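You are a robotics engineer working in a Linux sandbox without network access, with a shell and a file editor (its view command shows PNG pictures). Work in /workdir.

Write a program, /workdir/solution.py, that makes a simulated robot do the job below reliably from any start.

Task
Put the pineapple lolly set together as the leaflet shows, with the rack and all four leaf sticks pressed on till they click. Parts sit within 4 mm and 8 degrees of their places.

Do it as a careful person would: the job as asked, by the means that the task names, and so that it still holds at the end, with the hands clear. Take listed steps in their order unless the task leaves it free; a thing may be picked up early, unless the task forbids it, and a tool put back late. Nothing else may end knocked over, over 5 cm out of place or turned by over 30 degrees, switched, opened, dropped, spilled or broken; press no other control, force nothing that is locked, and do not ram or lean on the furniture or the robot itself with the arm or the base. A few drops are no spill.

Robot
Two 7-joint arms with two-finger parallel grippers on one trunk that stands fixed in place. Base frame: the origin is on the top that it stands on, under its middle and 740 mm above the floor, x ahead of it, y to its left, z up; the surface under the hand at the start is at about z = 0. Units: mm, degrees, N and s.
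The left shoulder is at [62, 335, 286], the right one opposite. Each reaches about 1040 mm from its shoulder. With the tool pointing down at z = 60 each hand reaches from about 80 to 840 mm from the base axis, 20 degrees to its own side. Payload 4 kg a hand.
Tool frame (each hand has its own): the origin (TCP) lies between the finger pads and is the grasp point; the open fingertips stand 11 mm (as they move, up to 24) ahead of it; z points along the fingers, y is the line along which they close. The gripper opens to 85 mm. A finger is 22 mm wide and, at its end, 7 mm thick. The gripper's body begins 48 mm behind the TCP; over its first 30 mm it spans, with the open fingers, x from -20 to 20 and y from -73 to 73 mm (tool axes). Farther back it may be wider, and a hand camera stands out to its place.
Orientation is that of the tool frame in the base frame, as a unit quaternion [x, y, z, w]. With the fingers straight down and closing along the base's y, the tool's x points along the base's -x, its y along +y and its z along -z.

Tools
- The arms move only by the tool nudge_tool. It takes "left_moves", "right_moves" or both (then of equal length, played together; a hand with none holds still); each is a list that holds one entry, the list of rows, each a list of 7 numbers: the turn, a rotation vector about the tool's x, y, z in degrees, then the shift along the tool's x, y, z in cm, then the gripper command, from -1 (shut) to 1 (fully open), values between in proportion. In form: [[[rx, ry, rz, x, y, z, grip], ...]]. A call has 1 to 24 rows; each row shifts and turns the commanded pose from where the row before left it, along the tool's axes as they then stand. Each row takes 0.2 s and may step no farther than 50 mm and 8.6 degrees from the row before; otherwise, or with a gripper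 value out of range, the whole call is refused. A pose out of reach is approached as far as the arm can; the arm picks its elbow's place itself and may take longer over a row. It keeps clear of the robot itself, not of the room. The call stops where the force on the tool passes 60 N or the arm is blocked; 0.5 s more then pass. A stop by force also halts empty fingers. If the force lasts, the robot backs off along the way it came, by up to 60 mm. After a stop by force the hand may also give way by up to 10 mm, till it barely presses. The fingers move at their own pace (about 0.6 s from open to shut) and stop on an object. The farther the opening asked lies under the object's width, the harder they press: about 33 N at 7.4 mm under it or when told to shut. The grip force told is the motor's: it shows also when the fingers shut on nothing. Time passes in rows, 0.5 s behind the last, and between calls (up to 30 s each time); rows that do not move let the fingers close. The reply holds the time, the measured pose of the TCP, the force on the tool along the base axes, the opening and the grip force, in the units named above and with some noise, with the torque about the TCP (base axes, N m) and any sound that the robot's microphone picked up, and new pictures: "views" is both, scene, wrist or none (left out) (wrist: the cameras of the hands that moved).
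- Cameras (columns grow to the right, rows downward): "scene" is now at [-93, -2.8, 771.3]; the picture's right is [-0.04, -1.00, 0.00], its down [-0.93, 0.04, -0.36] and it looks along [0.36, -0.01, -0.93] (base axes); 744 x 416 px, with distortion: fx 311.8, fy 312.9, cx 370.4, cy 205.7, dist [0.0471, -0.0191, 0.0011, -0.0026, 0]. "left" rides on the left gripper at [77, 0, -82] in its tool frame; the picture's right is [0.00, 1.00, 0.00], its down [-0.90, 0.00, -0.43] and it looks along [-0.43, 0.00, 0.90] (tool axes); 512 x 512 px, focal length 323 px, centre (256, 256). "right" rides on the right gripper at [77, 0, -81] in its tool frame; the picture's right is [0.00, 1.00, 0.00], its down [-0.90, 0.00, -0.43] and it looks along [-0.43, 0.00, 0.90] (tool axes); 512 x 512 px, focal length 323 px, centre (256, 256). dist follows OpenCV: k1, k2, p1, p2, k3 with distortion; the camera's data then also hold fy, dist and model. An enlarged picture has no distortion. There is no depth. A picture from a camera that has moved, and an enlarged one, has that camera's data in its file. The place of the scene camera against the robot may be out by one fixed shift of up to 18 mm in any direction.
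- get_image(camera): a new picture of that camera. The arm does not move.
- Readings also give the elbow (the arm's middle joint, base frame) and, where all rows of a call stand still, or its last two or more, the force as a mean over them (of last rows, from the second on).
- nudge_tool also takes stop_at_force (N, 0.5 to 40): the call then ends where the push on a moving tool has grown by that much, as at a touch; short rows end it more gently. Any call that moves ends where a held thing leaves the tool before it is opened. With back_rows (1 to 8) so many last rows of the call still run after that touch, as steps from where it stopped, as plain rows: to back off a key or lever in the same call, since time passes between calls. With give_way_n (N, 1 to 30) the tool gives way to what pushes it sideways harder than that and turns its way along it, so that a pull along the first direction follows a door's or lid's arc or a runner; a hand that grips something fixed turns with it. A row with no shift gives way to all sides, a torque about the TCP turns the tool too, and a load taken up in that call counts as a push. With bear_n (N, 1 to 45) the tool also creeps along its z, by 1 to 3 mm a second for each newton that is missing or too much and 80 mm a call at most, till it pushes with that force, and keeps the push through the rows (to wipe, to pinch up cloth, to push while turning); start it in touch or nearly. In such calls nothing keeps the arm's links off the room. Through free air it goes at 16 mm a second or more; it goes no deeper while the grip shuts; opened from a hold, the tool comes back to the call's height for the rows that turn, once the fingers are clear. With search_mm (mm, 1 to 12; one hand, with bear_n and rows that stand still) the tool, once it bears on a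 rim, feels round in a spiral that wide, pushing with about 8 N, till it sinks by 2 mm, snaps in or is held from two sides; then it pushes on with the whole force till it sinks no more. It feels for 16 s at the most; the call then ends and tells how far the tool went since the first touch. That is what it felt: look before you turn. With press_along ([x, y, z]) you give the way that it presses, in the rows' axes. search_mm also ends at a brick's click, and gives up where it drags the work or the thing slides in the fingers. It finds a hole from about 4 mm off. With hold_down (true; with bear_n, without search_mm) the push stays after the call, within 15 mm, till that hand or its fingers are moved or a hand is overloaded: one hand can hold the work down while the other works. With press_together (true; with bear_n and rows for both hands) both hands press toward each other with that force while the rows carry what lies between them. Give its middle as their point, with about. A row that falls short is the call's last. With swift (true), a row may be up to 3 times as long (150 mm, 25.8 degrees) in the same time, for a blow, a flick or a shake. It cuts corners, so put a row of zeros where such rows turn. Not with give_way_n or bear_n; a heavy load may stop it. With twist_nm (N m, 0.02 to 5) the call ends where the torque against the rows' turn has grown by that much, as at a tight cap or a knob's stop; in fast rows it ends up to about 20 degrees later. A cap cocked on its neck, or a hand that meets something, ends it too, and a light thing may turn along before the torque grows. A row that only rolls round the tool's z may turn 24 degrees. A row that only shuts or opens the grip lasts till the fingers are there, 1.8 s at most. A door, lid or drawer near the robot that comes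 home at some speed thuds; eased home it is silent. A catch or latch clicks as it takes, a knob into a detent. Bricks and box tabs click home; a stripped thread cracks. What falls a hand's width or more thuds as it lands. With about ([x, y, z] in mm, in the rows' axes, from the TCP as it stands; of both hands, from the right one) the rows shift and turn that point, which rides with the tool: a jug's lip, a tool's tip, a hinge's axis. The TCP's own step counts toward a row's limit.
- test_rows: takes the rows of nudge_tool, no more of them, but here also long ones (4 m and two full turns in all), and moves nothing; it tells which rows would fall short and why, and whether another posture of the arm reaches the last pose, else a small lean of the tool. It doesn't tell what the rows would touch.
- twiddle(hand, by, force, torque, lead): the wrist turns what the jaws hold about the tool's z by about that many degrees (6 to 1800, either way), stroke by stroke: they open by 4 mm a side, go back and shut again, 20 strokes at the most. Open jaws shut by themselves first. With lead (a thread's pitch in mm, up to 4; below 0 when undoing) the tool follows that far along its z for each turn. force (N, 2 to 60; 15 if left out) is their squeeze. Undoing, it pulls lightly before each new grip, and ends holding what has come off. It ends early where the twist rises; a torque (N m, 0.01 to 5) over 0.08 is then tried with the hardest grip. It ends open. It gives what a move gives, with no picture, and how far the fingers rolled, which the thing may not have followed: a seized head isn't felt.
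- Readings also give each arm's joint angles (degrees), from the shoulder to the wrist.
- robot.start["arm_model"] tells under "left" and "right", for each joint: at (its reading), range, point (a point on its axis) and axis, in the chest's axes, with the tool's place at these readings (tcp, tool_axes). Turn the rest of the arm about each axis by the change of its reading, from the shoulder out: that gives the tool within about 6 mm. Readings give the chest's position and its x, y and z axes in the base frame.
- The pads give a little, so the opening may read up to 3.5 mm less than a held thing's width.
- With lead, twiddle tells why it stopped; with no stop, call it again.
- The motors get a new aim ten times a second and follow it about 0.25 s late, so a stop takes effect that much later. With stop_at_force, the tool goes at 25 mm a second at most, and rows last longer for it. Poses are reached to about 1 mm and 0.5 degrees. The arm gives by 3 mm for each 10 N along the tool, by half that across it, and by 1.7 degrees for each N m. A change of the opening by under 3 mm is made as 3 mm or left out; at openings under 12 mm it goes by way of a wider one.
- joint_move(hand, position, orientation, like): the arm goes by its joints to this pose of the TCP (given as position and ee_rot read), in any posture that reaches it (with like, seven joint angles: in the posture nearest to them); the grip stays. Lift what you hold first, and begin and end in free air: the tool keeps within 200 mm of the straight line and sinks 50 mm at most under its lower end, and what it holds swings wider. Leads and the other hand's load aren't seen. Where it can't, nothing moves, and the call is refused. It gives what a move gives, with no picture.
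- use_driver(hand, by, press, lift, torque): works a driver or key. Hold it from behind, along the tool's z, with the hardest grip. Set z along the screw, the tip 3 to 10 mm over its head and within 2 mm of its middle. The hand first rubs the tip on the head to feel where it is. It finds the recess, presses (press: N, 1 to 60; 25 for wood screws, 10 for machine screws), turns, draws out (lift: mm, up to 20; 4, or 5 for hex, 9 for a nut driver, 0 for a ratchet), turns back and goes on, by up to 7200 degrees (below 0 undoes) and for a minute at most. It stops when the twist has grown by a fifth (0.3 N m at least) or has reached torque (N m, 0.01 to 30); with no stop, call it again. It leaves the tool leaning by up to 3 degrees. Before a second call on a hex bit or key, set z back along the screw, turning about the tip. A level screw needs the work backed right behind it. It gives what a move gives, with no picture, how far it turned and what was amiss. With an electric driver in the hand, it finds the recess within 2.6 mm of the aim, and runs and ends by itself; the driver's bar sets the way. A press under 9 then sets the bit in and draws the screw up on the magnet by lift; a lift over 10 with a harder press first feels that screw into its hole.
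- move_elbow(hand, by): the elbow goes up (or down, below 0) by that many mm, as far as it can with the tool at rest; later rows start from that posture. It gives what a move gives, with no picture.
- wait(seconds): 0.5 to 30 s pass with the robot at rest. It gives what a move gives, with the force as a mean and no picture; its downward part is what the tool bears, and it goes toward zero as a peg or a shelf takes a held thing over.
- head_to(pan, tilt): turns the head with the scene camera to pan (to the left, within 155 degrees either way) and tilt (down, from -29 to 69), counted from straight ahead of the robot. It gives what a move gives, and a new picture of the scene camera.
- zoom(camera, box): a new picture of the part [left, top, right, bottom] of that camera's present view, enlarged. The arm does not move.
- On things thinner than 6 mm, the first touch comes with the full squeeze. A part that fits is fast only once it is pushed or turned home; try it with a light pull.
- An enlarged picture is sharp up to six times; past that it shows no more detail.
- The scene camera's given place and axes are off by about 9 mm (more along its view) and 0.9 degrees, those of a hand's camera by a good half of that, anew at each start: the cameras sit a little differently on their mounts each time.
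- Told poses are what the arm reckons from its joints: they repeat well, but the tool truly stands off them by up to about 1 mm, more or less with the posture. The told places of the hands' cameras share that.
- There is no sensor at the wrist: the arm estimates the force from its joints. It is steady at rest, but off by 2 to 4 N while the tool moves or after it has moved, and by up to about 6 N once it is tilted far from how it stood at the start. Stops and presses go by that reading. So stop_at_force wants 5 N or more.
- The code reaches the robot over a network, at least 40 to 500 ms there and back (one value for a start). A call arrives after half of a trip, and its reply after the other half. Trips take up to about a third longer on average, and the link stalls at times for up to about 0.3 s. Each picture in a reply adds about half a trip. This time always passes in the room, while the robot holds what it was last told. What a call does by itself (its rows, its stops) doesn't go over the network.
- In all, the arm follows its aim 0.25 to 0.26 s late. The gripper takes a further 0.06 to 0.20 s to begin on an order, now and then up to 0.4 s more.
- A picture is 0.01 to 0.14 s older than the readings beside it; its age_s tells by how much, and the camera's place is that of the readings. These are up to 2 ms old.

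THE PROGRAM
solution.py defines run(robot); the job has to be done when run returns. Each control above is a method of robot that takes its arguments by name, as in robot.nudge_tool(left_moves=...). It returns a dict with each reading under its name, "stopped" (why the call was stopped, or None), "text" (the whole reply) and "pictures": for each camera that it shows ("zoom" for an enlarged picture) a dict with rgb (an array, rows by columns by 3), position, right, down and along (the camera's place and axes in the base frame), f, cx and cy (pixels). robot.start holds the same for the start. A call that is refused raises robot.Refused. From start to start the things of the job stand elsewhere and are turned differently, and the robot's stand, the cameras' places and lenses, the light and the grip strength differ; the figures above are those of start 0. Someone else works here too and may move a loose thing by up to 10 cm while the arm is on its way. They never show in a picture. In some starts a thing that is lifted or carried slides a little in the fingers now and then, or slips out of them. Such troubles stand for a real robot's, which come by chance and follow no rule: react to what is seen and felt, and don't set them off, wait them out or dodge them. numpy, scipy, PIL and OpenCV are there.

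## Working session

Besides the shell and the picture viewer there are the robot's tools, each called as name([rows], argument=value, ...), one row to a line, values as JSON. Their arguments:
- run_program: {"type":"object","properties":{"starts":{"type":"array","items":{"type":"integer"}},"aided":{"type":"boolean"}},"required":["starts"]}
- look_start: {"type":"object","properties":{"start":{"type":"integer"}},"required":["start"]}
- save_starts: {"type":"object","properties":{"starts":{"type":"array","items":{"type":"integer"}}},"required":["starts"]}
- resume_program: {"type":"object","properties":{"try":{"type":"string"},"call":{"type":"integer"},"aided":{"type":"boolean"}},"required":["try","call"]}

Start 0 reads:
clock: 0.0
left_position: [458.4, 37.0, 257.5]
left_ee_rot: [0.0, 1.0, 0.0, 0.0]
left_force: [0.0, 0.0, 0.0]
left_moment: [0.0, 0.0, 0.0]
left_width: 85.1
left_grasp_force: 0.1
left_joint angles: [23.8, 29.1, -20.2, 79.1, 10.1, 73.5, 135.5]
left_elbow: [247.9, 254.1, 655.0]
right_position: [448.3, -307.7, 334.1]
right_ee_rot: [0.001, 1.0, 0.001, 0.001]
right_force: [0.0, 0.0, 0.0]
right_moment: [0.0, 0.0, 0.0]
right_width: 85.1
right_grasp_force: 0.0
right_joint angles: [-47.9, 33.6, -86.7, 87.8, 33.5, 89.9, 141.8]
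right_elbow: [204.1, -507.1, 640.1]
chest position: [-0.0, -0.1, 285.9]
chest axes: [[1.0, 0.0, 0.0], [0.0, 1.0, 0.0], [0.0, 0.0, 1.0]]
head pan, tilt: [-2.4, 68.8]
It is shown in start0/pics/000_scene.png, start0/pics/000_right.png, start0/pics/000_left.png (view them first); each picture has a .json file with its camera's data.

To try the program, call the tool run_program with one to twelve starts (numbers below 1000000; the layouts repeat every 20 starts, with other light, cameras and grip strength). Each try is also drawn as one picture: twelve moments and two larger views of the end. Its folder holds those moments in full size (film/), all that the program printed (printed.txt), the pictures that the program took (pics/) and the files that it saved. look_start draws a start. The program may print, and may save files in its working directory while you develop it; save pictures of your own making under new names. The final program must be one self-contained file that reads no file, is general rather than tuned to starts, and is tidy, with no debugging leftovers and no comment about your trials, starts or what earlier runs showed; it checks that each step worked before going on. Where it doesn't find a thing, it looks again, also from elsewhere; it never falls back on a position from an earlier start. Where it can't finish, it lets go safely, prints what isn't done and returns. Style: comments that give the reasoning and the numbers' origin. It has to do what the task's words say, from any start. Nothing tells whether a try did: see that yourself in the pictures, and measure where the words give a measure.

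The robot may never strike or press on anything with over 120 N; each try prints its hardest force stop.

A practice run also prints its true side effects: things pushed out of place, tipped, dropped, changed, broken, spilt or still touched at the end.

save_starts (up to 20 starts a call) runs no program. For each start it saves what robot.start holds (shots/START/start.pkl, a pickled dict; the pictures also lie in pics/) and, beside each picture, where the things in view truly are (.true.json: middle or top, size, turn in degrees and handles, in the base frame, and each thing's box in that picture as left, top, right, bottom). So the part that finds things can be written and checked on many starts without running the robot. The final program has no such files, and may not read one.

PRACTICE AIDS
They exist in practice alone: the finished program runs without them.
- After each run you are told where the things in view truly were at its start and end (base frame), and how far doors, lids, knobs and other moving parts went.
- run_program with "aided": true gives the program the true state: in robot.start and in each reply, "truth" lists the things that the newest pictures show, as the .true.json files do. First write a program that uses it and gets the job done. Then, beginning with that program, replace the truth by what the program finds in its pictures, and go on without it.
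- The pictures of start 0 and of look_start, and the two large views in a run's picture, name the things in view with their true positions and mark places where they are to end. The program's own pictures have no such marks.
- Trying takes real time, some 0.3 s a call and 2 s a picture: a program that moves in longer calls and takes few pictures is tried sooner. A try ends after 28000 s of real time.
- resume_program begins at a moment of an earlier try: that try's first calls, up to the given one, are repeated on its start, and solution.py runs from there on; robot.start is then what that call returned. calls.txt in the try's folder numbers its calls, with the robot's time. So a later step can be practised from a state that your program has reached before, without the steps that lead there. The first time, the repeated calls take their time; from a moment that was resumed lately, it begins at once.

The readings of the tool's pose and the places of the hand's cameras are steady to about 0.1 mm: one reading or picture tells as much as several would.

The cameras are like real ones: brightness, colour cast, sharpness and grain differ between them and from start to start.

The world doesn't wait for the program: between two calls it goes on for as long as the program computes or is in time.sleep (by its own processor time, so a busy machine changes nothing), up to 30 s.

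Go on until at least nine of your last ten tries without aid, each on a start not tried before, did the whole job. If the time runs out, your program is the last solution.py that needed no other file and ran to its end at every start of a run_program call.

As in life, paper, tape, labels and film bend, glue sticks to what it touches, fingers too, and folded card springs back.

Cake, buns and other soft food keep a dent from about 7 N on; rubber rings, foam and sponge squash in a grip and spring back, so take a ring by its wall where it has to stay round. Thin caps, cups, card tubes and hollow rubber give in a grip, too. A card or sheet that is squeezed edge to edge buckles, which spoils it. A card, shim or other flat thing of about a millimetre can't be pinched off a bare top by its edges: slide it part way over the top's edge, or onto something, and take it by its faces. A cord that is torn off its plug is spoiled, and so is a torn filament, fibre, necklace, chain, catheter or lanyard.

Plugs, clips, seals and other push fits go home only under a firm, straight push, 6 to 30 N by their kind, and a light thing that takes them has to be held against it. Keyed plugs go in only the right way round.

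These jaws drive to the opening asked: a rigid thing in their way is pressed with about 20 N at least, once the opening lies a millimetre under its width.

```bash
cd /workdir; ls -laR . | head -50; cat start0/pics/*.json
```

```text
.:
total 16
drwxr-xr-x  4 agent agent 4096 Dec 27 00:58 .
drwxr-xr-x 22 root  root  4096 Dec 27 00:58 ..
drwxr-xr-x  2 agent agent 4096 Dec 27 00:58 pics
drwxr-xr-x  3 agent agent 4096 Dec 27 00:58 start0

./pics:
total 8
drwxr-xr-x 2 agent agent 4096 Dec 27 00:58 .
drwxr-xr-x 4 agent agent 4096 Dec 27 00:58 ..

./start0:
total 12
drwxr-xr-x 3 agent agent 4096 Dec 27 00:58 .
drwxr-xr-x 4 agent agent 4096 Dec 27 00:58 ..
drwxr-xr-x 2 agent agent 4096 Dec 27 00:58 pics

./start0/pics:
total 1200
drwxr-xr-x 2 agent agent   4096 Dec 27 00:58 .
drwxr-xr-x 3 agent agent   4096 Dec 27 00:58 ..
-rw-r--r-- 1 agent agent    193 Jan  1  1970 000_left.json
-rw-r--r-- 1 agent agent 352975 Jan  1  1970 000_left.png
-rw-r--r-- 1 agent agent    191 Jan  1  1970 000_right.json
-rw-r--r-- 1 agent agent 368847 Jan  1  1970 000_right.png
-rw-r--r-- 1 agent agent    273 Jan  1  1970 000_scene.json
-rw-r--r-- 1 agent agent 476862 Jan  1  1970 000_scene.png
{"position": [381.8, 36.8, 339.1], "right": [0.0018, 1.0, -0.0008], "down": [0.9025, -0.0012, 0.4308], "along": [0.4308, -0.0015, -0.9025], "f": 323.2, "cx": 256.0, "cy": 256.0, "age_s": 0.027}{"position": [371.2, -306.8, 415.7], "right": [0.0026, 1.0, 0.0015], "down": [0.902, -0.0029, 0.4318], "along": [0.4318, 0.0002, -0.902], "f": 323.2, "cx": 256.0, "cy": 256.0, "age_s": 0.024}{"position": [-93.0, -2.8, 771.3], "right": [-0.0412, -0.9992, 0.0], "down": [-0.9312, 0.0384, -0.3624], "along": [0.3621, -0.0149, -0.932], "f": 311.8, "cx": 370.4, "cy": 205.7, "fy": 312.9, "dist": [0.0471, -0.0191, 0.0011, -0.0026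, 0], "model": "radial", "age_s": 0.049}
```

View /workdir/start0/pics/000_scene.png

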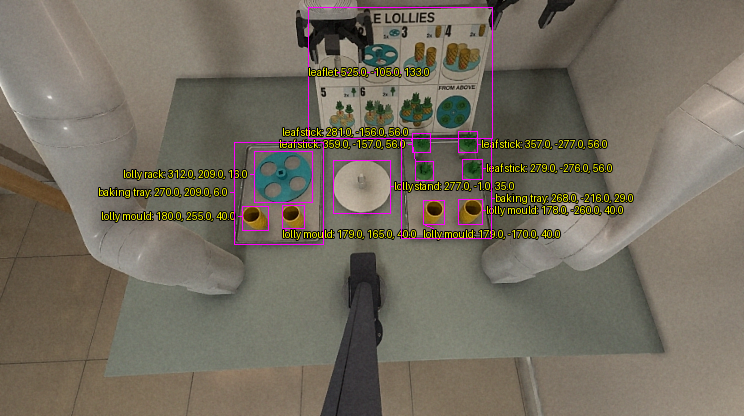

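View /workdir/start0/pics/000_left.png

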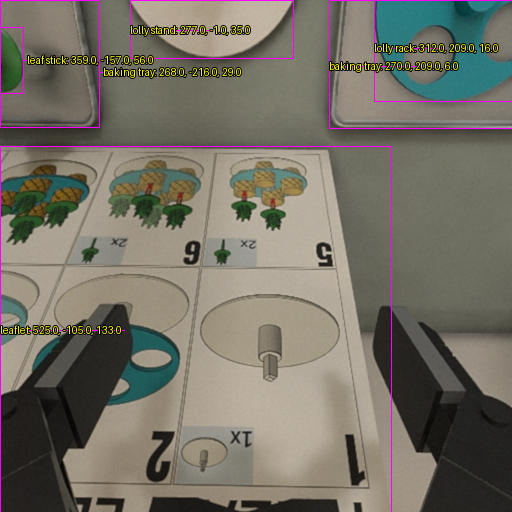

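View /workdir/start0/pics/000_right.png

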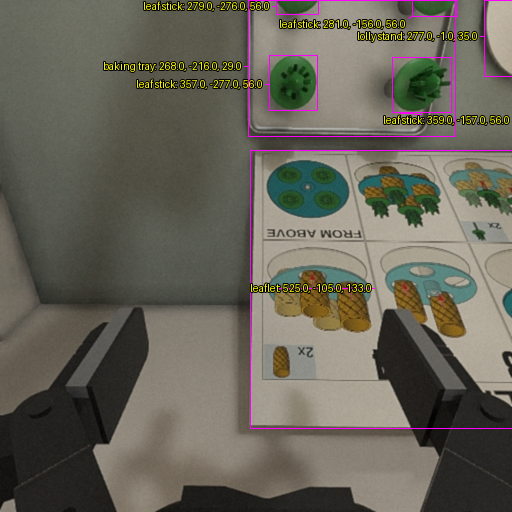

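save_starts(starts=[0,1,2,3,4,5,6,7,8,9,10,11,12,13,14,15,16,17,18,19])

```text
shots/0: start.pkl, pics/000_scene.true.json, pics/000_right.true.json, pics/000_left.true.json
shots/1: start.pkl, pics/000_scene.true.json, pics/000_right.true.json, pics/000_left.true.json
shots/2: start.pkl, pics/000_scene.true.json, pics/000_right.true.json, pics/000_left.true.json
shots/3: start.pkl, pics/000_scene.true.json, pics/000_right.true.json, pics/000_left.true.json
shots/4: start.pkl, pics/000_scene.true.json, pics/000_right.true.json, pics/000_left.true.json
shots/5: start.pkl, pics/000_scene.true.json, pics/000_right.true.json, pics/000_left.true.json
shots/6: start.pkl, pics/000_scene.true.json, pics/000_right.true.json, pics/000_left.true.json
shots/7: start.pkl, pics/000_scene.true.json, pics/000_right.true.json, pics/000_left.true.json
shots/8: start.pkl, pics/000_scene.true.json, pics/000_right.true.json, pics/000_left.true.json
shots/9: start.pkl, pics/000_scene.true.json, pics/000_right.true.json, pics/000_left.true.json
shots/10: start.pkl, pics/000_scene.true.json, pics/000_right.true.json, pics/000_left.true.json
shots/11: start.pkl, pics/000_scene.true.json, pics/000_right.true.json, pics/000_left.true.json
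shots/12: start.pkl, pics/000_scene.true.json, pics/000_right.true.json, pics/000_left.true.json
shots/13: start.pkl, pics/000_scene.true.json, pics/000_right.true.json, pics/000_left.true.json
shots/14: start.pkl, pics/000_scene.true.json, pics/000_right.true.json, pics/000_left.true.json
shots/15: start.pkl, pics/000_scene.true.json, pics/000_right.true.json, pics/000_left.true.json
shots/16: start.pkl, pics/000_scene.true.json, pics/000_right.true.json, pics/000_left.true.json
shots/17: start.pkl, pics/000_scene.true.json, pics/000_right.true.json, pics/000_left.true.json
shots/18: start.pkl, pics/000_scene.true.json, pics/000_right.true.json, pics/000_left.true.json
shots/19: start.pkl, pics/000_scene.true.json, pics/000_right.true.json, pics/000_left.true.json
```

```bash
cd /workdir; ls -R shots | head -40; cat shots/0/pics/*scene.true.json; nproc; free -g; python3 -c "import cv2, scipy, numpy; print(cv2.__version__, scipy.__version__, numpy.__version__)"; python3 --version; pip list 2>/dev/null
```

```text
shots:
0
1
10
11
12
13
14
15
16
17
18
19
2
3
4
5
6
7
8
9

shots/0:
pics
start.pkl

shots/0/pics:
000_left.json
000_left.png
000_left.true.json
000_right.json
000_right.png
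000_right.true.json
000_scene.json
000_scene.png
000_scene.true.json

shots/1:
pics
start.pkl
{"time_s": 0.0, "things": [{"name": "lolly stand", "centre": [277.0, -1.0, 35.0], "size": [152.0, 152.0, 70.0], "yaw": -91.0, "tilt": 0, "foot_top_z": [0.0, 70.0], "box": [333, 160, 390, 213]}, {"name": "lolly mould", "centre": [180.0, 255.0, 40.0], "size": [42.0, 42.0, 72.0], "yaw": -90.0, "tilt": 0, "foot_top_z": [4.0, 76.0], "box": [242, 206, 268, 230]}, {"name": "lolly mould", "centre": [179.0, 165.0, 40.0], "size": [42.0, 42.0, 72.0], "yaw": -90.0, "tilt": 0, "foot_top_z": [4.0, 76.0], "box": [282, 205, 304, 228]}, {"name": "lolly mould", "centre": [179.0, -170.0, 40.0], "size": [42.0, 42.0, 72.0], "yaw": -91.0, "tilt": 0, "foot_top_z": [4.0, 76.0], "box": [423, 200, 444, 224]}, {"name": "lolly mould", "centre": [178.0, -260.0, 40.0], "size": [42.0, 42.0, 72.0], "yaw": -91.0, "tilt": 0, "foot_top_z": [4.0, 76.0], "box": [458, 199, 482, 224]}, {"name": "lolly rack", "centre": [312.0, 209.0, 16.0], "size": [150.0, 150.0, 24.0], "yaw": -75.0, "tilt": 0, "foot_top_z": [4.0, 28.0], "box": [254, 151, 312, 202]}, {"name": "leaf stick", "centre": [359.0, -157.0, 56.0], "size": [46.0, 46.0, 95.0], "yaw": -91.0, "tilt": 0, "foot_top_z": [8.0, 103.0], "box": [412, 133, 430, 152]}, {"name": "leaf stick", "centre": [357.0, -277.0, 56.0], "size": [46.0, 46.0, 95.0], "yaw": -91.0, "tilt": 0, "foot_top_z": [8.0, 103.0], "box": [458, 131, 477, 152]}, {"name": "leaf stick", "centre": [281.0, -156.0, 56.0], "size": [46.0, 46.0, 95.0], "yaw": -91.0, "tilt": 0, "foot_top_z": [8.0, 103.0], "box": [415, 161, 433, 180]}, {"name": "leaf stick", "centre": [279.0, -276.0, 56.0], "size": [46.0, 46.0, 95.0], "yaw": -91.0, "tilt": 0, "foot_top_z": [8.0, 103.0], "box": [462, 159, 482, 179]}, {"name": "leaflet",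 "centre": [525.0, -105.0, 133.0], "size": [420.0, 193.0, 265.0], "yaw": -91.0, "tilt": 0, "foot_top_z": [0.0, 265.0], "box": [308, 7, 492, 138]}, {"name": "baking tray", "centre": [270.0, 209.0, 6.0], "size": [210.0, 280.0, 12.0], "yaw": -90.0, "tilt": 0, "foot_top_z": [0.0, 12.0], "box": [234, 142, 323, 244]}, {"name": "baking tray", "centre": [268.0, -216.0, 29.0], "size": [210.0, 280.0, 58.0], "yaw": -91.0, "tilt": 0, "foot_top_z": [0.0, 58.0], "box": [401, 138, 491, 238]}]}2
               total        used        free      shared  buff/cache   available
Mem:               3           0           3           0           0           3
Swap:              0           0           0
4.12.0 1.16.1 2.3.5
Python 3.13.15
```

```bash
cd /workdir; cat > /tmp/a.py <<'E'
import json,pickle,numpy as np
for s in range(20):
    t=json.load(open(f'shots/{s}/pics/000_scene.true.json'))['things']
    st=pickle.load(open(f'shots/{s}/start.pkl','rb'))
    print('---',s, st['left_position'], st['right_position'], st.get('head pan, tilt'), np.round(st['pictures']['scene']['position']))
    for x in t: print('   ',x['name'],x['centre'],x['size'],x['yaw'],x['tilt'],x['foot_top_z'])
st=pickle.load(open(f'shots/0/start.pkl','rb'))
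for k,v in st.items():
    if k!='pictures': print(k,':',v)
for k,v in st['pictures'].items(): print(k,{a:(b if a!='rgb' else b.shape) for a,b in v.items()})
E
python3 /tmp/a.py
```

```text
--- 0 [458.4, 37.0, 257.5] [448.3, -307.7, 334.1] [-2.4, 68.8] [-93.  -3. 771.]
    lolly stand [277.0, -1.0, 35.0] [152.0, 152.0, 70.0] -91.0 0 [0.0, 70.0]
    lolly mould [180.0, 255.0, 40.0] [42.0, 42.0, 72.0] -90.0 0 [4.0, 76.0]
    lolly mould [179.0, 165.0, 40.0] [42.0, 42.0, 72.0] -90.0 0 [4.0, 76.0]
    lolly mould [179.0, -170.0, 40.0] [42.0, 42.0, 72.0] -91.0 0 [4.0, 76.0]
    lolly mould [178.0, -260.0, 40.0] [42.0, 42.0, 72.0] -91.0 0 [4.0, 76.0]
    lolly rack [312.0, 209.0, 16.0] [150.0, 150.0, 24.0] -75.0 0 [4.0, 28.0]
    leaf stick [359.0, -157.0, 56.0] [46.0, 46.0, 95.0] -91.0 0 [8.0, 103.0]
    leaf stick [357.0, -277.0, 56.0] [46.0, 46.0, 95.0] -91.0 0 [8.0, 103.0]
    leaf stick [281.0, -156.0, 56.0] [46.0, 46.0, 95.0] -91.0 0 [8.0, 103.0]
    leaf stick [279.0, -276.0, 56.0] [46.0, 46.0, 95.0] -91.0 0 [8.0, 103.0]
    leaflet [525.0, -105.0, 133.0] [420.0, 193.0, 265.0] -91.0 0 [0.0, 265.0]
    baking tray [270.0, 209.0, 6.0] [210.0, 280.0, 12.0] -90.0 0 [0.0, 12.0]
    baking tray [268.0, -216.0, 29.0] [210.0, 280.0, 58.0] -91.0 0 [0.0, 58.0]
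--- 1 [538.4, 72.9, 306.5] [505.9, -457.7, 336.5] [-13.8, 64.1] [-87. -18. 777.]
    lolly stand [288.0, -19.0, 35.0] [152.0, 152.0, 70.0] -177.0 0 [0.0, 70.0]
    lolly mould [173.0, 255.0, 40.0] [42.0, 42.0, 72.0] -88.0 0 [4.0, 76.0]
    lolly mould [177.0, 165.0, 40.0] [42.0, 42.0, 72.0] -88.0 0 [4.0, 76.0]
    lolly mould [180.0, -180.0, 40.0] [42.0, 42.0, 72.0] -89.0 0 [4.0, 76.0]
    lolly mould [182.0, -270.0, 40.0] [42.0, 42.0, 72.0] -89.0 0 [4.0, 76.0]
    lolly rack [307.0, 215.0, 16.0] [150.0, 150.0, 24.0] -73.0 0 [4.0, 28.0]
    leaf stick [360.0, -162.0, 56.0] [46.0, 46.0, 95.0] -89.0 0 [8.0, 103.0]
    leaf stick [362.0, -282.0, 56.0] [46.0, 46.0, 95.0] -89.0 0 [8.0, 103.0]
    leaf stick [282.0, -164.0, 56.0] [46.0, 46.0, 95.0] -89.0 0 [8.0, 103.0]
    leaf stick [284.0, -283.0, 56.0] [46.0, 46.0, 95.0] -89.0 0 [8.0, 103.0]
    leaflet [543.0, 4.0, 133.0] [420.0, 193.0, 265.0] -91.0 0 [0.0, 265.0]
    baking tray [265.0, 213.0, 6.0] [210.0, 280.0, 12.0] -88.0 0 [0.0, 12.0]
--- 2 [365.7, 86.9, 332.8] [474.6, -265.8, 331.5] [2.0, 62.9] [-83.   3. 779.]
    lolly stand [255.0, 34.0, 35.0] [152.0, 152.0, 70.0] -20.0 0 [0.0, 70.0]
    lolly mould [233.0, 300.0, 40.0] [42.0, 42.0, 72.0] -90.0 0 [4.0, 76.0]
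    lolly mould [233.0, 210.0, 40.0] [42.0, 42.0, 72.0] -90.0 0 [4.0, 76.0]
    lolly mould [224.0, -159.0, 40.0] [42.0, 42.0, 72.0] -87.0 0 [4.0, 76.0]
    lolly mould [228.0, -249.0, 40.0] [42.0, 42.0, 72.0] -87.0 0 [4.0, 76.0]
    lolly rack [365.0, 255.0, 16.0] [150.0, 150.0, 24.0] -75.0 0 [4.0, 28.0]
    leaf stick [404.0, -136.0, 56.0] [46.0, 46.0, 95.0] -87.0 0 [8.0, 103.0]
    leaf stick [409.0, -256.0, 56.0] [46.0, 46.0, 95.0] -87.0 0 [8.0, 103.0]
    leaf stick [326.0, -139.0, 56.0] [46.0, 46.0, 95.0] -87.0 0 [8.0, 103.0]
    leaf stick [331.0, -259.0, 56.0] [46.0, 46.0, 95.0] -87.0 0 [8.0, 103.0]
    leaflet [579.0, 27.0, 133.0] [420.0, 193.0, 265.0] -88.0 0 [0.0, 265.0]
    baking tray [316.0, -200.0, 29.0] [210.0, 280.0, 58.0] -87.0 0 [0.0, 58.0]
    baking tray [323.0, 255.0, 6.0] [210.0, 280.0, 12.0] -90.0 0 [0.0, 12.0]
--- 3 [424.8, 418.9, 264.1] [371.9, -54.4, 312.1] [34.5, 60.5] [-93.  46. 782.]
    lolly stand [255.0, 165.0, 35.0] [152.0, 152.0, 70.0] -90.0 0 [0.0, 70.0]
    lolly mould [178.0, 418.0, 40.0] [42.0, 42.0, 72.0] -90.0 0 [4.0, 76.0]
    lolly mould [178.0, 328.0, 40.0] [42.0, 42.0, 72.0] -90.0 0 [4.0, 76.0]
    lolly mould [183.0, -40.0, 40.0] [42.0, 42.0, 72.0] -90.0 0 [4.0, 76.0]
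    lolly mould [183.0, -130.0, 40.0] [42.0, 42.0, 72.0] -90.0 0 [4.0, 76.0]
    lolly rack [310.0, 373.0, 16.0] [150.0, 150.0, 24.0] -75.0 0 [4.0, 28.0]
    leaf stick [363.0, -25.0, 56.0] [46.0, 46.0, 95.0] -90.0 0 [8.0, 103.0]
    leaf stick [363.0, -145.0, 56.0] [46.0, 46.0, 95.0] -90.0 0 [8.0, 103.0]
    leaf stick [285.0, -25.0, 56.0] [46.0, 46.0, 95.0] -90.0 0 [8.0, 103.0]
    leaf stick [285.0, -145.0, 56.0] [46.0, 46.0, 95.0] -90.0 0 [8.0, 103.0]
    baking tray [268.0, 373.0, 6.0] [210.0, 280.0, 12.0] -90.0 0 [0.0, 12.0]
    baking tray [273.0, -85.0, 29.0] [210.0, 280.0, 58.0] -90.0 0 [0.0, 58.0]
    leaflet [529.0, 135.0, 133.0] [420.0, 193.0, 265.0] -91.0 0 [0.0, 265.0]
--- 4 [455.7, 61.6, 280.6] [416.6, -349.2, 276.9] [-5.2, 64.1] [-85.  -7. 777.]
    lolly stand [318.0, -23.0, 35.0] [152.0, 152.0, 70.0] 73.0 0 [0.0, 70.0]
    lolly mould [183.0, 250.0, 40.0] [42.0, 42.0, 72.0] -90.0 0 [4.0, 76.0]
    lolly mould [183.0, 160.0, 40.0] [42.0, 42.0, 72.0] -90.0 0 [4.0, 76.0]
    lolly mould [174.0, -208.0, 40.0] [42.0, 42.0, 72.0] -90.0 0 [4.0, 76.0]
    lolly mould [173.0, -298.0, 40.0] [42.0, 42.0, 72.0] -90.0 0 [4.0, 76.0]
    lolly rack [315.0, 205.0, 16.0] [150.0, 150.0, 24.0] -75.0 0 [4.0, 28.0]
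    leaf stick [354.0, -194.0, 56.0] [46.0, 46.0, 95.0] -90.0 0 [8.0, 103.0]
    leaf stick [353.0, -314.0, 56.0] [46.0, 46.0, 95.0] -90.0 0 [8.0, 103.0]
    leaf stick [276.0, -193.0, 56.0] [46.0, 46.0, 95.0] -90.0 0 [8.0, 103.0]
    leaf stick [275.0, -313.0, 56.0] [46.0, 46.0, 95.0] -90.0 0 [8.0, 103.0]
    leaflet [539.0, -32.0, 133.0] [420.0, 193.0, 265.0] -91.0 0 [0.0, 265.0]
    baking tray [264.0, -253.0, 29.0] [210.0, 280.0, 58.0] -90.0 0 [0.0, 58.0]
    baking tray [273.0, 205.0, 6.0] [210.0, 280.0, 12.0] -90.0 0 [0.0, 12.0]
--- 5 [471.8, 269.9, 291.3] [452.6, -84.3, 319.4] [4.4, 61.6] [-81.   6. 780.]
    lolly stand [392.0, 125.0, 35.0] [152.0, 152.0, 70.0] -174.0 0 [0.0, 70.0]
    lolly mould [233.0, 400.0, 40.0] [42.0, 42.0, 72.0] -90.0 0 [4.0, 76.0]
    lolly mould [233.0, 310.0, 40.0] [42.0, 42.0, 72.0] -90.0 0 [4.0, 76.0]
    lolly mould [224.0, -54.0, 40.0] [42.0, 42.0, 72.0] -88.0 0 [4.0, 76.0]
    lolly mould [227.0, -144.0, 40.0] [42.0, 42.0, 72.0] -88.0 0 [4.0, 76.0]
    lolly rack [365.0, 355.0, 16.0] [150.0, 150.0, 24.0] -75.0 0 [4.0, 28.0]
    leaf stick [403.0, -34.0, 56.0] [46.0, 46.0, 95.0] -88.0 0 [8.0, 103.0]
    leaf stick [407.0, -153.0, 56.0] [46.0, 46.0, 95.0] -88.0 0 [8.0, 103.0]
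    leaf stick [325.0, -36.0, 56.0] [46.0, 46.0, 95.0] -88.0 0 [8.0, 103.0]
    leaf stick [329.0, -156.0, 56.0] [46.0, 46.0, 95.0] -88.0 0 [8.0, 103.0]
    leaflet [590.0, 46.0, 133.0] [420.0, 193.0, 265.0] -90.0 0 [0.0, 265.0]
    baking tray [323.0, 355.0, 6.0] [210.0, 280.0, 12.0] -90.0 0 [0.0, 12.0]
    baking tray [315.0, -96.0, 29.0] [210.0, 280.0, 58.0] -88.0 0 [0.0, 58.0]
--- 6 [439.9, 133.4, 269.1] [413.5, -200.9, 331.2] [-0.1, 60.2] [-78.  -0. 782.]
    lolly stand [195.0, 52.0, 35.0] [152.0, 152.0, 70.0] 9.0 0 [0.0, 70.0]
    lolly mould [223.0, 318.0, 40.0] [42.0, 42.0, 72.0] -86.0 0 [4.0, 76.0]
    lolly mould [229.0, 228.0, 40.0] [42.0, 42.0, 72.0] -86.0 0 [4.0, 76.0]
    lolly mould [233.0, -140.0, 40.0] [42.0, 42.0, 72.0] -90.0 0 [4.0, 76.0]
    lolly mould [233.0, -230.0, 40.0] [42.0, 42.0, 72.0] -90.0 0 [4.0, 76.0]
    lolly rack [358.0, 282.0, 16.0] [150.0, 150.0, 24.0] -71.0 0 [4.0, 28.0]
    leaf stick [413.0, -125.0, 56.0] [46.0, 46.0, 95.0] -90.0 0 [8.0, 103.0]
    leaf stick [413.0, -245.0, 56.0] [46.0, 46.0, 95.0] -90.0 0 [8.0, 103.0]
    leaf stick [335.0, -125.0, 56.0] [46.0, 46.0, 95.0] -90.0 0 [8.0, 103.0]
    leaf stick [335.0, -245.0, 56.0] [46.0, 46.0, 95.0] -90.0 0 [8.0, 103.0]
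    leaflet [588.0, 63.0, 133.0] [420.0, 193.0, 265.0] -89.0 0 [0.0, 265.0]
    baking tray [316.0, 279.0, 6.0] [210.0, 280.0, 12.0] -86.0 0 [0.0, 12.0]
    baking tray [323.0, -185.0, 29.0] [210.0, 280.0, 58.0] -90.0 0 [0.0, 58.0]
--- 7 [375.2, 21.9, 274.9] [454.4, -432.7, 260.6] [5.8, 65.3] [-87.   7. 776.]
    lolly stand [269.0, -23.0, 35.0] [152.0, 152.0, 70.0] -90.0 0 [0.0, 70.0]
    lolly mould [177.0, 250.0, 40.0] [42.0, 42.0, 72.0] -91.0 0 [4.0, 76.0]
    lolly mould [176.0, 160.0, 40.0] [42.0, 42.0, 72.0] -91.0 0 [4.0, 76.0]
    lolly mould [183.0, -190.0, 40.0] [42.0, 42.0, 72.0] -90.0 0 [4.0, 76.0]
    lolly mould [183.0, -280.0, 40.0] [42.0, 42.0, 72.0] -90.0 0 [4.0, 76.0]
    lolly rack [308.0, 202.0, 16.0] [150.0, 150.0, 24.0] -76.0 0 [4.0, 28.0]
    leaf stick [363.0, -175.0, 56.0] [46.0, 46.0, 95.0] -90.0 0 [8.0, 103.0]
    leaf stick [363.0, -295.0, 56.0] [46.0, 46.0, 95.0] -90.0 0 [8.0, 103.0]
    leaf stick [285.0, -175.0, 56.0] [46.0, 46.0, 95.0] -90.0 0 [8.0, 103.0]
    leaf stick [285.0, -295.0, 56.0] [46.0, 46.0, 95.0] -90.0 0 [8.0, 103.0]
    leaflet [526.0, 85.0, 133.0] [420.0, 193.0, 265.0] -91.0 0 [0.0, 265.0]
    baking tray [266.0, 203.0, 6.0] [210.0, 280.0, 12.0] -91.0 0 [0.0, 12.0]
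    baking tray [273.0, -235.0, 29.0] [210.0, 280.0, 58.0] -90.0 0 [0.0, 58.0]
--- 8 [543.6, 8.5, 283.0] [539.0, -474.3, 271.5] [-13.9, 64.6] [-88. -18. 776.]
    lolly stand [305.0, -10.0, 35.0] [152.0, 152.0, 70.0] -79.0 0 [0.0, 70.0]
    lolly mould [182.0, 252.0, 40.0] [42.0, 42.0, 72.0] -90.0 0 [4.0, 76.0]
    lolly mould [181.0, 162.0, 40.0] [42.0, 42.0, 72.0] -90.0 0 [4.0, 76.0]
    lolly mould [178.0, -216.0, 40.0] [42.0, 42.0, 72.0] -93.0 0 [4.0, 76.0]
    lolly mould [174.0, -306.0, 40.0] [42.0, 42.0, 72.0] -93.0 0 [4.0, 76.0]
    lolly rack [314.0, 207.0, 16.0] [150.0, 150.0, 24.0] -75.0 0 [4.0, 28.0]
    leaf stick [359.0, -211.0, 56.0] [46.0, 46.0, 95.0] -93.0 0 [8.0, 103.0]
    leaf stick [353.0, -330.0, 56.0] [46.0, 46.0, 95.0] -93.0 0 [8.0, 103.0]
    leaf stick [281.0, -207.0, 56.0] [46.0, 46.0, 95.0] -93.0 0 [8.0, 103.0]
    leaf stick [275.0, -326.0, 56.0] [46.0, 46.0, 95.0] -93.0 0 [8.0, 103.0]
    leaflet [531.0, -65.0, 133.0] [420.0, 193.0, 265.0] -90.0 0 [0.0, 265.0]
    baking tray [266.0, -266.0, 29.0] [210.0, 280.0, 58.0] -93.0 0 [0.0, 58.0]
    baking tray [272.0, 207.0, 6.0] [210.0, 280.0, 12.0] -90.0 0 [0.0, 12.0]
--- 9 [542.4, 35.1, 352.4] [430.1, -332.6, 247.1] [19.0, 68.8] [-97.  22. 771.]
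    lolly stand [274.0, 7.0, 35.0] [152.0, 152.0, 70.0] -94.0 0 [0.0, 70.0]
    lolly mould [178.0, 267.0, 40.0] [42.0, 42.0, 72.0] -92.0 0 [4.0, 76.0]
    lolly mould [174.0, 177.0, 40.0] [42.0, 42.0, 72.0] -92.0 0 [4.0, 76.0]
    lolly mould [180.0, -177.0, 40.0] [42.0, 42.0, 72.0] -90.0 0 [4.0, 76.0]
    lolly mould [179.0, -267.0, 40.0] [42.0, 42.0, 72.0] -90.0 0 [4.0, 76.0]
    lolly rack [308.0, 217.0, 16.0] [150.0, 150.0, 24.0] -77.0 0 [4.0, 28.0]
    leaf stick [360.0, -163.0, 56.0] [46.0, 46.0, 95.0] -90.0 0 [8.0, 103.0]
    leaf stick [359.0, -283.0, 56.0] [46.0, 46.0, 95.0] -90.0 0 [8.0, 103.0]
    leaf stick [282.0, -163.0, 56.0] [46.0, 46.0, 95.0] -90.0 0 [8.0, 103.0]
    leaf stick [281.0, -283.0, 56.0] [46.0, 46.0, 95.0] -90.0 0 [8.0, 103.0]
    leaflet [536.0, -10.0, 133.0] [420.0, 193.0, 265.0] -89.0 0 [0.0, 265.0]
    baking tray [270.0, -222.0, 29.0] [210.0, 280.0, 58.0] -90.0 0 [0.0, 58.0]
--- 10 [470.0, 272.9, 300.3] [444.9, -116.0, 257.3] [6.9, 63.9] [-85.   9. 777.]
    lolly stand [225.0, 85.0, 35.0] [152.0, 152.0, 70.0] -90.0 0 [0.0, 70.0]
    lolly mould [183.0, 350.0, 40.0] [42.0, 42.0, 72.0] -90.0 0 [4.0, 76.0]
    lolly mould [183.0, 260.0, 40.0] [42.0, 42.0, 72.0] -90.0 0 [4.0, 76.0]
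    lolly mould [178.0, -79.0, 40.0] [42.0, 42.0, 72.0] -89.0 0 [4.0, 76.0]
    lolly mould [180.0, -169.0, 40.0] [42.0, 42.0, 72.0] -89.0 0 [4.0, 76.0]
    lolly rack [315.0, 305.0, 16.0] [150.0, 150.0, 24.0] -75.0 0 [4.0, 28.0]
    leaf stick [358.0, -60.0, 56.0] [46.0, 46.0, 95.0] -89.0 0 [8.0, 103.0]
    leaf stick [361.0, -180.0, 56.0] [46.0, 46.0, 95.0] -89.0 0 [8.0, 103.0]
    leaf stick [280.0, -62.0, 56.0] [46.0, 46.0, 95.0] -89.0 0 [8.0, 103.0]
    leaf stick [283.0, -182.0, 56.0] [46.0, 46.0, 95.0] -89.0 0 [8.0, 103.0]
    leaflet [525.0, 137.0, 133.0] [420.0, 193.0, 265.0] -90.0 0 [0.0, 265.0]
    baking tray [269.0, -122.0, 29.0] [210.0, 280.0, 58.0] -89.0 0 [0.0, 58.0]
    baking tray [273.0, 305.0, 6.0] [210.0, 280.0, 12.0] -90.0 0 [0.0, 12.0]
--- 11 [443.6, 120.2, 299.9] [474.1, -265.4, 338.0] [25.8, 68.8] [-100.   29.  771.]
    lolly stand [222.0, 26.0, 35.0] [152.0, 152.0, 70.0] -97.0 0 [0.0, 70.0]
    lolly mould [223.0, 292.0, 40.0] [42.0, 42.0, 72.0] -88.0 0 [4.0, 76.0]
    lolly mould [226.0, 202.0, 40.0] [42.0, 42.0, 72.0] -88.0 0 [4.0, 76.0]
    lolly mould [233.0, -140.0, 40.0] [42.0, 42.0, 72.0] -90.0 0 [4.0, 76.0]
    lolly mould [233.0, -230.0, 40.0] [42.0, 42.0, 72.0] -90.0 0 [4.0, 76.0]
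    lolly rack [357.0, 251.0, 16.0] [150.0, 150.0, 24.0] -73.0 0 [4.0, 28.0]
    leaf stick [413.0, -125.0, 56.0] [46.0, 46.0, 95.0] -90.0 0 [8.0, 103.0]
    leaf stick [413.0, -245.0, 56.0] [46.0, 46.0, 95.0] -90.0 0 [8.0, 103.0]
    leaf stick [335.0, -125.0, 56.0] [46.0, 46.0, 95.0] -90.0 0 [8.0, 103.0]
    leaf stick [335.0, -245.0, 56.0] [46.0, 46.0, 95.0] -90.0 0 [8.0, 103.0]
    leaflet [573.0, 35.0, 133.0] [420.0, 193.0, 265.0] -90.0 0 [0.0, 265.0]
    baking tray [315.0, 250.0, 6.0] [210.0, 280.0, 12.0] -88.0 0 [0.0, 12.0]
    baking tray [323.0, -185.0, 29.0] [210.0, 280.0, 58.0] -90.0 0 [0.0, 58.0]
--- 12 [540.1, 56.1, 300.0] [410.6, -355.7, 321.8] [-5.8, 64.8] [-86.  -8. 776.]
    lolly stand [282.0, -18.0, 35.0] [152.0, 152.0, 70.0] 111.0 0 [0.0, 70.0]
    lolly mould [183.0, 250.0, 40.0] [42.0, 42.0, 72.0] -90.0 0 [4.0, 76.0]
    lolly mould [183.0, 160.0, 40.0] [42.0, 42.0, 72.0] -90.0 0 [4.0, 76.0]
    lolly mould [183.0, -190.0, 40.0] [42.0, 42.0, 72.0] -90.0 0 [4.0, 76.0]
    lolly mould [183.0, -280.0, 40.0] [42.0, 42.0, 72.0] -90.0 0 [4.0, 76.0]
    lolly rack [315.0, 205.0, 16.0] [150.0, 150.0, 24.0] -75.0 0 [4.0, 28.0]
    leaf stick [363.0, -175.0, 56.0] [46.0, 46.0, 95.0] -90.0 0 [8.0, 103.0]
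    leaf stick [363.0, -295.0, 56.0] [46.0, 46.0, 95.0] -90.0 0 [8.0, 103.0]
    leaf stick [285.0, -175.0, 56.0] [46.0, 46.0, 95.0] -90.0 0 [8.0, 103.0]
    leaf stick [285.0, -295.0, 56.0] [46.0, 46.0, 95.0] -90.0 0 [8.0, 103.0]
    leaflet [533.0, 65.0, 133.0] [420.0, 193.0, 265.0] -87.0 0 [0.0, 265.0]
    baking tray [273.0, -235.0, 29.0] [210.0, 280.0, 58.0] -90.0 0 [0.0, 58.0]
    baking tray [273.0, 205.0, 6.0] [210.0, 280.0, 12.0] -90.0 0 [0.0, 12.0]
--- 13 [543.4, 17.9, 352.7] [452.8, -406.1, 351.6] [1.3, 60.9] [-79.   2. 782.]
    lolly stand [301.0, -42.0, 35.0] [152.0, 152.0, 70.0] -102.0 0 [0.0, 70.0]
    lolly mould [181.0, 238.0, 40.0] [42.0, 42.0, 72.0] -89.0 0 [4.0, 76.0]
    lolly mould [182.0, 148.0, 40.0] [42.0, 42.0, 72.0] -89.0 0 [4.0, 76.0]
    lolly mould [177.0, -217.0, 40.0] [42.0, 42.0, 72.0] -91.0 0 [4.0, 76.0]
    lolly mould [175.0, -307.0, 40.0] [42.0, 42.0, 72.0] -91.0 0 [4.0, 76.0]
    lolly rack [314.0, 194.0, 16.0] [150.0, 150.0, 24.0] -74.0 0 [4.0, 28.0]
    leaf stick [357.0, -205.0, 56.0] [46.0, 46.0, 95.0] -91.0 0 [8.0, 103.0]
    leaf stick [355.0, -325.0, 56.0] [46.0, 46.0, 95.0] -91.0 0 [8.0, 103.0]
    leaf stick [279.0, -204.0, 56.0] [46.0, 46.0, 95.0] -91.0 0 [8.0, 103.0]
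    leaf stick [277.0, -323.0, 56.0] [46.0, 46.0, 95.0] -91.0 0 [8.0, 103.0]
    leaflet [523.0, -15.0, 133.0] [420.0, 193.0, 265.0] -90.0 0 [0.0, 265.0]
    baking tray [266.0, -263.0, 29.0] [210.0, 280.0, 58.0] -91.0 0 [0.0, 58.0]
--- 14 [430.8, 159.8, 252.0] [489.4, -236.7, 279.0] [6.2, 65.7] [-88.   8. 775.]
    lolly stand [203.0, 37.0, 35.0] [152.0, 152.0, 70.0] 12.0 0 [0.0, 70.0]
    lolly mould [175.0, 296.0, 40.0] [42.0, 42.0, 72.0] -88.0 0 [4.0, 76.0]
    lolly mould [178.0, 206.0, 40.0] [42.0, 42.0, 72.0] -88.0 0 [4.0, 76.0]
    lolly mould [183.0, -140.0, 40.0] [42.0, 42.0, 72.0] -90.0 0 [4.0, 76.0]
    lolly mould [183.0, -230.0, 40.0] [42.0, 42.0, 72.0] -90.0 0 [4.0, 76.0]
    lolly rack [309.0, 254.0, 16.0] [150.0, 150.0, 24.0] -73.0 0 [4.0, 28.0]
    leaf stick [363.0, -125.0, 56.0] [46.0, 46.0, 95.0] -90.0 0 [8.0, 103.0]
    leaf stick [363.0, -245.0, 56.0] [46.0, 46.0, 95.0] -90.0 0 [8.0, 103.0]
    leaf stick [285.0, -125.0, 56.0] [46.0, 46.0, 95.0] -90.0 0 [8.0, 103.0]
    leaf stick [285.0, -245.0, 56.0] [46.0, 46.0, 95.0] -90.0 0 [8.0, 103.0]
    leaflet [538.0, 28.0, 133.0] [420.0, 193.0, 265.0] -92.0 0 [0.0, 265.0]
    baking tray [267.0, 253.0, 6.0] [210.0, 280.0, 12.0] -88.0 0 [0.0, 12.0]
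    baking tray [273.0, -185.0, 29.0] [210.0, 280.0, 58.0] -90.0 0 [0.0, 58.0]
--- 15 [541.7, 41.5, 341.6] [361.7, -284.4, 352.5] [-10.5, 64.4] [-86. -14. 777.]
    lolly stand [282.0, -21.0, 35.0] [152.0, 152.0, 70.0] -71.0 0 [0.0, 70.0]
    lolly mould [183.0, 250.0, 40.0] [42.0, 42.0, 72.0] -90.0 0 [4.0, 76.0]
    lolly mould [183.0, 160.0, 40.0] [42.0, 42.0, 72.0] -90.0 0 [4.0, 76.0]
    lolly mould [179.0, -206.0, 40.0] [42.0, 42.0, 72.0] -88.0 0 [4.0, 76.0]
    lolly mould [181.0, -296.0, 40.0] [42.0, 42.0, 72.0] -88.0 0 [4.0, 76.0]
    lolly rack [315.0, 205.0, 16.0] [150.0, 150.0, 24.0] -75.0 0 [4.0, 28.0]
    leaf stick [358.0, -186.0, 56.0] [46.0, 46.0, 95.0] -88.0 0 [8.0, 103.0]
    leaf stick [362.0, -306.0, 56.0] [46.0, 46.0, 95.0] -88.0 0 [8.0, 103.0]
    leaf stick [280.0, -188.0, 56.0] [46.0, 46.0, 95.0] -88.0 0 [8.0, 103.0]
    leaf stick [284.0, -308.0, 56.0] [46.0, 46.0, 95.0] -88.0 0 [8.0, 103.0]
    leaflet [534.0, -5.0, 133.0] [420.0, 193.0, 265.0] -90.0 0 [0.0, 265.0]
    baking tray [270.0, -249.0, 29.0] [210.0, 280.0, 58.0] -88.0 0 [0.0, 58.0]
--- 16 [540.7, 53.5, 342.9] [492.8, -490.0, 267.3] [-15.9, 64.4] [-88. -20. 777.]
    lolly stand [267.0, -18.0, 35.0] [152.0, 152.0, 70.0] -93.0 0 [0.0, 70.0]
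    lolly mould [175.0, 239.0, 40.0] [42.0, 42.0, 72.0] -90.0 0 [4.0, 76.0]
    lolly mould [175.0, 149.0, 40.0] [42.0, 42.0, 72.0] -90.0 0 [4.0, 76.0]
    lolly mould [183.0, -190.0, 40.0] [42.0, 42.0, 72.0] -90.0 0 [4.0, 76.0]
    lolly mould [183.0, -280.0, 40.0] [42.0, 42.0, 72.0] -90.0 0 [4.0, 76.0]
    lolly rack [307.0, 194.0, 16.0] [150.0, 150.0, 24.0] -75.0 0 [4.0, 28.0]
    leaf stick [363.0, -175.0, 56.0] [46.0, 46.0, 95.0] -90.0 0 [8.0, 103.0]
    leaf stick [363.0, -295.0, 56.0] [46.0, 46.0, 95.0] -90.0 0 [8.0, 103.0]
    leaf stick [285.0, -175.0, 56.0] [46.0, 46.0, 95.0] -90.0 0 [8.0, 103.0]
    leaf stick [285.0, -295.0, 56.0] [46.0, 46.0, 95.0] -90.0 0 [8.0, 103.0]
    leaflet [528.0, -27.0, 133.0] [420.0, 193.0, 265.0] -90.0 0 [0.0, 265.0]
    baking tray [273.0, -235.0, 29.0] [210.0, 280.0, 58.0] -90.0 0 [0.0, 58.0]
--- 17 [455.9, 54.3, 276.6] [435.1, -325.3, 271.2] [-6.3, 64.1] [-85.  -8. 777.]
    lolly stand [266.0, -9.0, 35.0] [152.0, 152.0, 70.0] 168.0 0 [0.0, 70.0]
    lolly mould [183.0, 250.0, 40.0] [42.0, 42.0, 72.0] -90.0 0 [4.0, 76.0]
    lolly mould [183.0, 160.0, 40.0] [42.0, 42.0, 72.0] -90.0 0 [4.0, 76.0]
    lolly mould [183.0, -190.0, 40.0] [42.0, 42.0, 72.0] -90.0 0 [4.0, 76.0]
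    lolly mould [183.0, -280.0, 40.0] [42.0, 42.0, 72.0] -90.0 0 [4.0, 76.0]
    lolly rack [315.0, 205.0, 16.0] [150.0, 150.0, 24.0] -75.0 0 [4.0, 28.0]
    leaf stick [363.0, -175.0, 56.0] [46.0, 46.0, 95.0] -90.0 0 [8.0, 103.0]
    leaf stick [363.0, -295.0, 56.0] [46.0, 46.0, 95.0] -90.0 0 [8.0, 103.0]
    leaf stick [285.0, -175.0, 56.0] [46.0, 46.0, 95.0] -90.0 0 [8.0, 103.0]
    leaf stick [285.0, -295.0, 56.0] [46.0, 46.0, 95.0] -90.0 0 [8.0, 103.0]
    leaflet [530.0, 34.0, 133.0] [420.0, 193.0, 265.0] -89.0 0 [0.0, 265.0]
    baking tray [273.0, -235.0, 29.0] [210.0, 280.0, 58.0] -90.0 0 [0.0, 58.0]
    baking tray [273.0, 205.0, 6.0] [210.0, 280.0, 12.0] -90.0 0 [0.0, 12.0]
--- 18 [541.5, 45.6, 314.8] [429.0, -334.3, 308.6] [0.8, 68.8] [-93.   1. 771.]
    lolly stand [263.0, 2.0, 35.0] [152.0, 152.0, 70.0] -176.0 0 [0.0, 70.0]
    lolly mould [174.0, 263.0, 40.0] [42.0, 42.0, 72.0] -91.0 0 [4.0, 76.0]
    lolly mould [173.0, 173.0, 40.0] [42.0, 42.0, 72.0] -91.0 0 [4.0, 76.0]
    lolly mould [177.0, -175.0, 40.0] [42.0, 42.0, 72.0] -90.0 0 [4.0, 76.0]
    lolly mould [178.0, -265.0, 40.0] [42.0, 42.0, 72.0] -90.0 0 [4.0, 76.0]
    lolly rack [306.0, 216.0, 16.0] [150.0, 150.0, 24.0] -76.0 0 [4.0, 28.0]
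    leaf stick [357.0, -158.0, 56.0] [46.0, 46.0, 95.0] -90.0 0 [8.0, 103.0]
    leaf stick [358.0, -278.0, 56.0] [46.0, 46.0, 95.0] -90.0 0 [8.0, 103.0]
    leaf stick [279.0, -159.0, 56.0] [46.0, 46.0, 95.0] -90.0 0 [8.0, 103.0]
    leaf stick [280.0, -279.0, 56.0] [46.0, 46.0, 95.0] -90.0 0 [8.0, 103.0]
    leaflet [521.0, -64.0, 133.0] [420.0, 193.0, 265.0] -90.0 0 [0.0, 265.0]
    baking tray [267.0, -219.0, 29.0] [210.0, 280.0, 58.0] -90.0 0 [0.0, 58.0]
--- 19 [412.9, 202.3, 280.9] [492.9, -227.8, 317.5] [12.7, 63.4] [-85.  17. 778.]
    lolly stand [251.0, 84.0, 35.0] [152.0, 152.0, 70.0] -82.0 0 [0.0, 70.0]
    lolly mould [183.0, 350.0, 40.0] [42.0, 42.0, 72.0] -90.0 0 [4.0, 76.0]
    lolly mould [183.0, 260.0, 40.0] [42.0, 42.0, 72.0] -90.0 0 [4.0, 76.0]
    lolly mould [183.0, -90.0, 40.0] [42.0, 42.0, 72.0] -90.0 0 [4.0, 76.0]
    lolly mould [183.0, -180.0, 40.0] [42.0, 42.0, 72.0] -90.0 0 [4.0, 76.0]
    lolly rack [315.0, 305.0, 16.0] [150.0, 150.0, 24.0] -75.0 0 [4.0, 28.0]
    leaf stick [363.0, -75.0, 56.0] [46.0, 46.0, 95.0] -90.0 0 [8.0, 103.0]
    leaf stick [363.0, -195.0, 56.0] [46.0, 46.0, 95.0] -90.0 0 [8.0, 103.0]
    leaf stick [285.0, -75.0, 56.0] [46.0, 46.0, 95.0] -90.0 0 [8.0, 103.0]
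    leaf stick [285.0, -195.0, 56.0] [46.0, 46.0, 95.0] -90.0 0 [8.0, 103.0]
    leaflet [537.0, 87.0, 133.0] [420.0, 193.0, 265.0] -91.0 0 [0.0, 265.0]
    baking tray [273.0, 305.0, 6.0] [210.0, 280.0, 12.0] -90.0 0 [0.0, 12.0]
    baking tray [273.0, -135.0, 29.0] [210.0, 280.0, 58.0] -90.0 0 [0.0, 58.0]
stopped : None
text : clock: 0.0
left_position: [458.4, 37.0, 257.5]
left_ee_rot: [0.0, 1.0, 0.0, 0.0]
left_force: [0.0, 0.0, 0.0]
left_moment: [0.0, 0.0, 0.0]
left_width: 85.1
left_grasp_force: 0.1
left_joint angles: [23.8, 29.1, -20.2, 79.1, 10.1, 73.5, 135.5]
left_elbow: [247.9, 254.1, 655.0]
right_position: [448.3, -307.7, 334.1]
right_ee_rot: [0.001, 1.0, 0.001, 0.001]
right_force: [0.0, 0.0, 0.0]
right_moment: [0.0, 0.0, 0.0]
right_width: 85.1
right_grasp_force: 0.0
right_joint angles: [-47.9, 33.6, -86.7, 87.8, 33.5, 89.9, 141.8]
right_elbow: [204.1, -507.1, 640.1]
chest position: [-0.0, -0.1, 285.9]
chest axes: [[1.0, 0.0, 0.0], [0.0, 1.0, 0.0], [0.0, 0.0, 1.0]]
head pan, tilt: [-2.4, 68.8]
clock : 0.0
left_position : [458.4, 37.0, 257.5]
left_ee_rot : [0.0, 1.0, 0.0, 0.0]
left_force : [0.0, 0.0, 0.0]
left_moment : [0.0, 0.0, 0.0]
left_width : 85.1
left_grasp_force : 0.1
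left_joint angles : [23.8, 29.1, -20.2, 79.1, 10.1, 73.5, 135.5]
left_elbow : [247.9, 254.1, 655.0]
right_position : [448.3, -307.7, 334.1]
right_ee_rot : [0.001, 1.0, 0.001, 0.001]
right_force : [0.0, 0.0, 0.0]
right_moment : [0.0, 0.0, 0.0]
right_width : 85.1
right_grasp_force : 0.0
right_joint angles : [-47.9, 33.6, -86.7, 87.8, 33.5, 89.9, 141.8]
right_elbow : [204.1, -507.1, 640.1]
chest position : [-0.0, -0.1, 285.9]
chest axes : [[1.0, 0.0, 0.0], [0.0, 1.0, 0.0], [0.0, 0.0, 1.0]]
head pan, tilt : [-2.4, 68.8]
arm_model : {'left': {'at': [23.79, 29.07, -20.24, 79.1, 10.1, 73.55, 135.5], 'range': [[-175.0, 175.0], [-126.0, 126.0], [-175.0, 175.0], [2.0, 145.0], [-175.0, 175.0], [-117.0, 117.0], [-175.0, 175.0]], 'point': [[60.0, 330.0, -128.3], [62.2, 334.9, 0.0], [158.3, 299.5, 183.9], [247.6, 253.6, 368.9], [386.0, 108.7, 311.1], [458.3, 37.3, 281.2], [458.3, 37.1, 113.7]], 'axis': [[0.0, 0.0, -1.0], [0.4034, 0.915, 0.0], [0.4446, -0.196, 0.874], [0.6552, 0.7365, -0.1681], [0.6838, -0.6728, -0.2824], [0.7013, 0.7128, 0.0001], [0.0007, -0.0005, -1.0]], 'slides': [False, False, False, False, False, False, False], 'tcp': [458.4, 37.0, -28.3], 'tool_axes': [[-1.0, 0.0006, -0.0007], [0.0006, 1.0, -0.0005], [0.0007, -0.0005, -1.0]]}, 'right': {'at': [-47.94, 33.59, -86.73, 87.76, 33.52, 89.91, 141.82], 'range': [[-175.0, 175.0], [-126.0, 126.0], [-175.0, 175.0], [2.0, 145.0], [-175.0, 175.0], [-117.0, 117.0], [-175.0, 175.0]], 'point': [[60.0, -330.0, -128.3], [56.0, -333.6, 0.0], [129.2, -424.3, 175.3], [203.9, -506.5, 354.1], [364.7, -373.7, 357.8], [447.9, -308.2, 357.9], [448.1, -307.8, 190.4]], 'axis': [[0.0, 0.0, 1.0], [0.7425, 0.6699, 0.0], [-0.3706, 0.4108, -0.833], [-0.5148, 0.6556, 0.5524], [-0.7869, -0.6171, -0.001], [-0.6171, 0.7869, 0.0002], [-0.002, -0.0017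, 1.0]], 'slides': [False, False, False, False, False, False, False], 'tcp': [448.4, -307.6, 48.4], 'tool_axes': [[-1.0, 0.0013, -0.002], [0.0013, 1.0, 0.0017], [0.002, 0.0017, -1.0]]}}
scene {'position': array([-93. ,  -2.8, 771.3]), 'right': array([-0.0412, -0.9992,  0.    ]), 'down': array([-0.9312,  0.0384, -0.3624]), 'along': array([ 0.3621, -0.0149, -0.932 ]), 'f': 311.8, 'cx': 370.4, 'cy': 205.7, 'fy': 312.9, 'dist': array([ 0.0471, -0.0191,  0.0011, -0.0026,  0.    ]), 'model': 'radial', 'age_s': 0.049, 'rgb': (416, 744, 3)}
right {'position': array([ 371.2, -306.8,  415.7]), 'right': array([0.0026, 1.    , 0.0015]), 'down': array([ 0.902 , -0.0029,  0.4318]), 'along': array([ 4.318e-01,  2.000e-04, -9.020e-01]), 'f': 323.2, 'cx': 256.0, 'cy': 256.0, 'age_s': 0.024, 'rgb': (512, 512, 3)}
left {'position': array([381.8,  36.8, 339.1]), 'right': array([ 1.8e-03,  1.0e+00, -8.0e-04]), 'down': array([ 0.9025, -0.0012,  0.4308]), 'along': array([ 0.4308, -0.0015, -0.9025]), 'f': 323.2, 'cx': 256.0, 'cy': 256.0, 'age_s': 0.027, 'rgb': (512, 512, 3)}
```

```bash
cd /workdir; mkdir -p tmp; cat > /tmp/b.py <<'E'
import pickle,numpy as np,cv2
for k in range(2):
    ims=[]
    for s in range(k*10,k*10+10):
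        st=pickle.load(open(f'shots/{s}/start.pkl','rb'))
        im=st['pictures']['scene']['rgb'][:,:,::-1].copy()
        cv2.putText(im,str(s),(10,30),0,1,(0,0,255),2)
        ims.append(im)
    rows=[np.hstack(ims[i:i+2]) for i in range(0,10,2)]
    cv2.imwrite(f'tmp/sheet{k}.jpg',np.vstack(rows))
E
python3 /tmp/b.py
```

```text
(no output)
```

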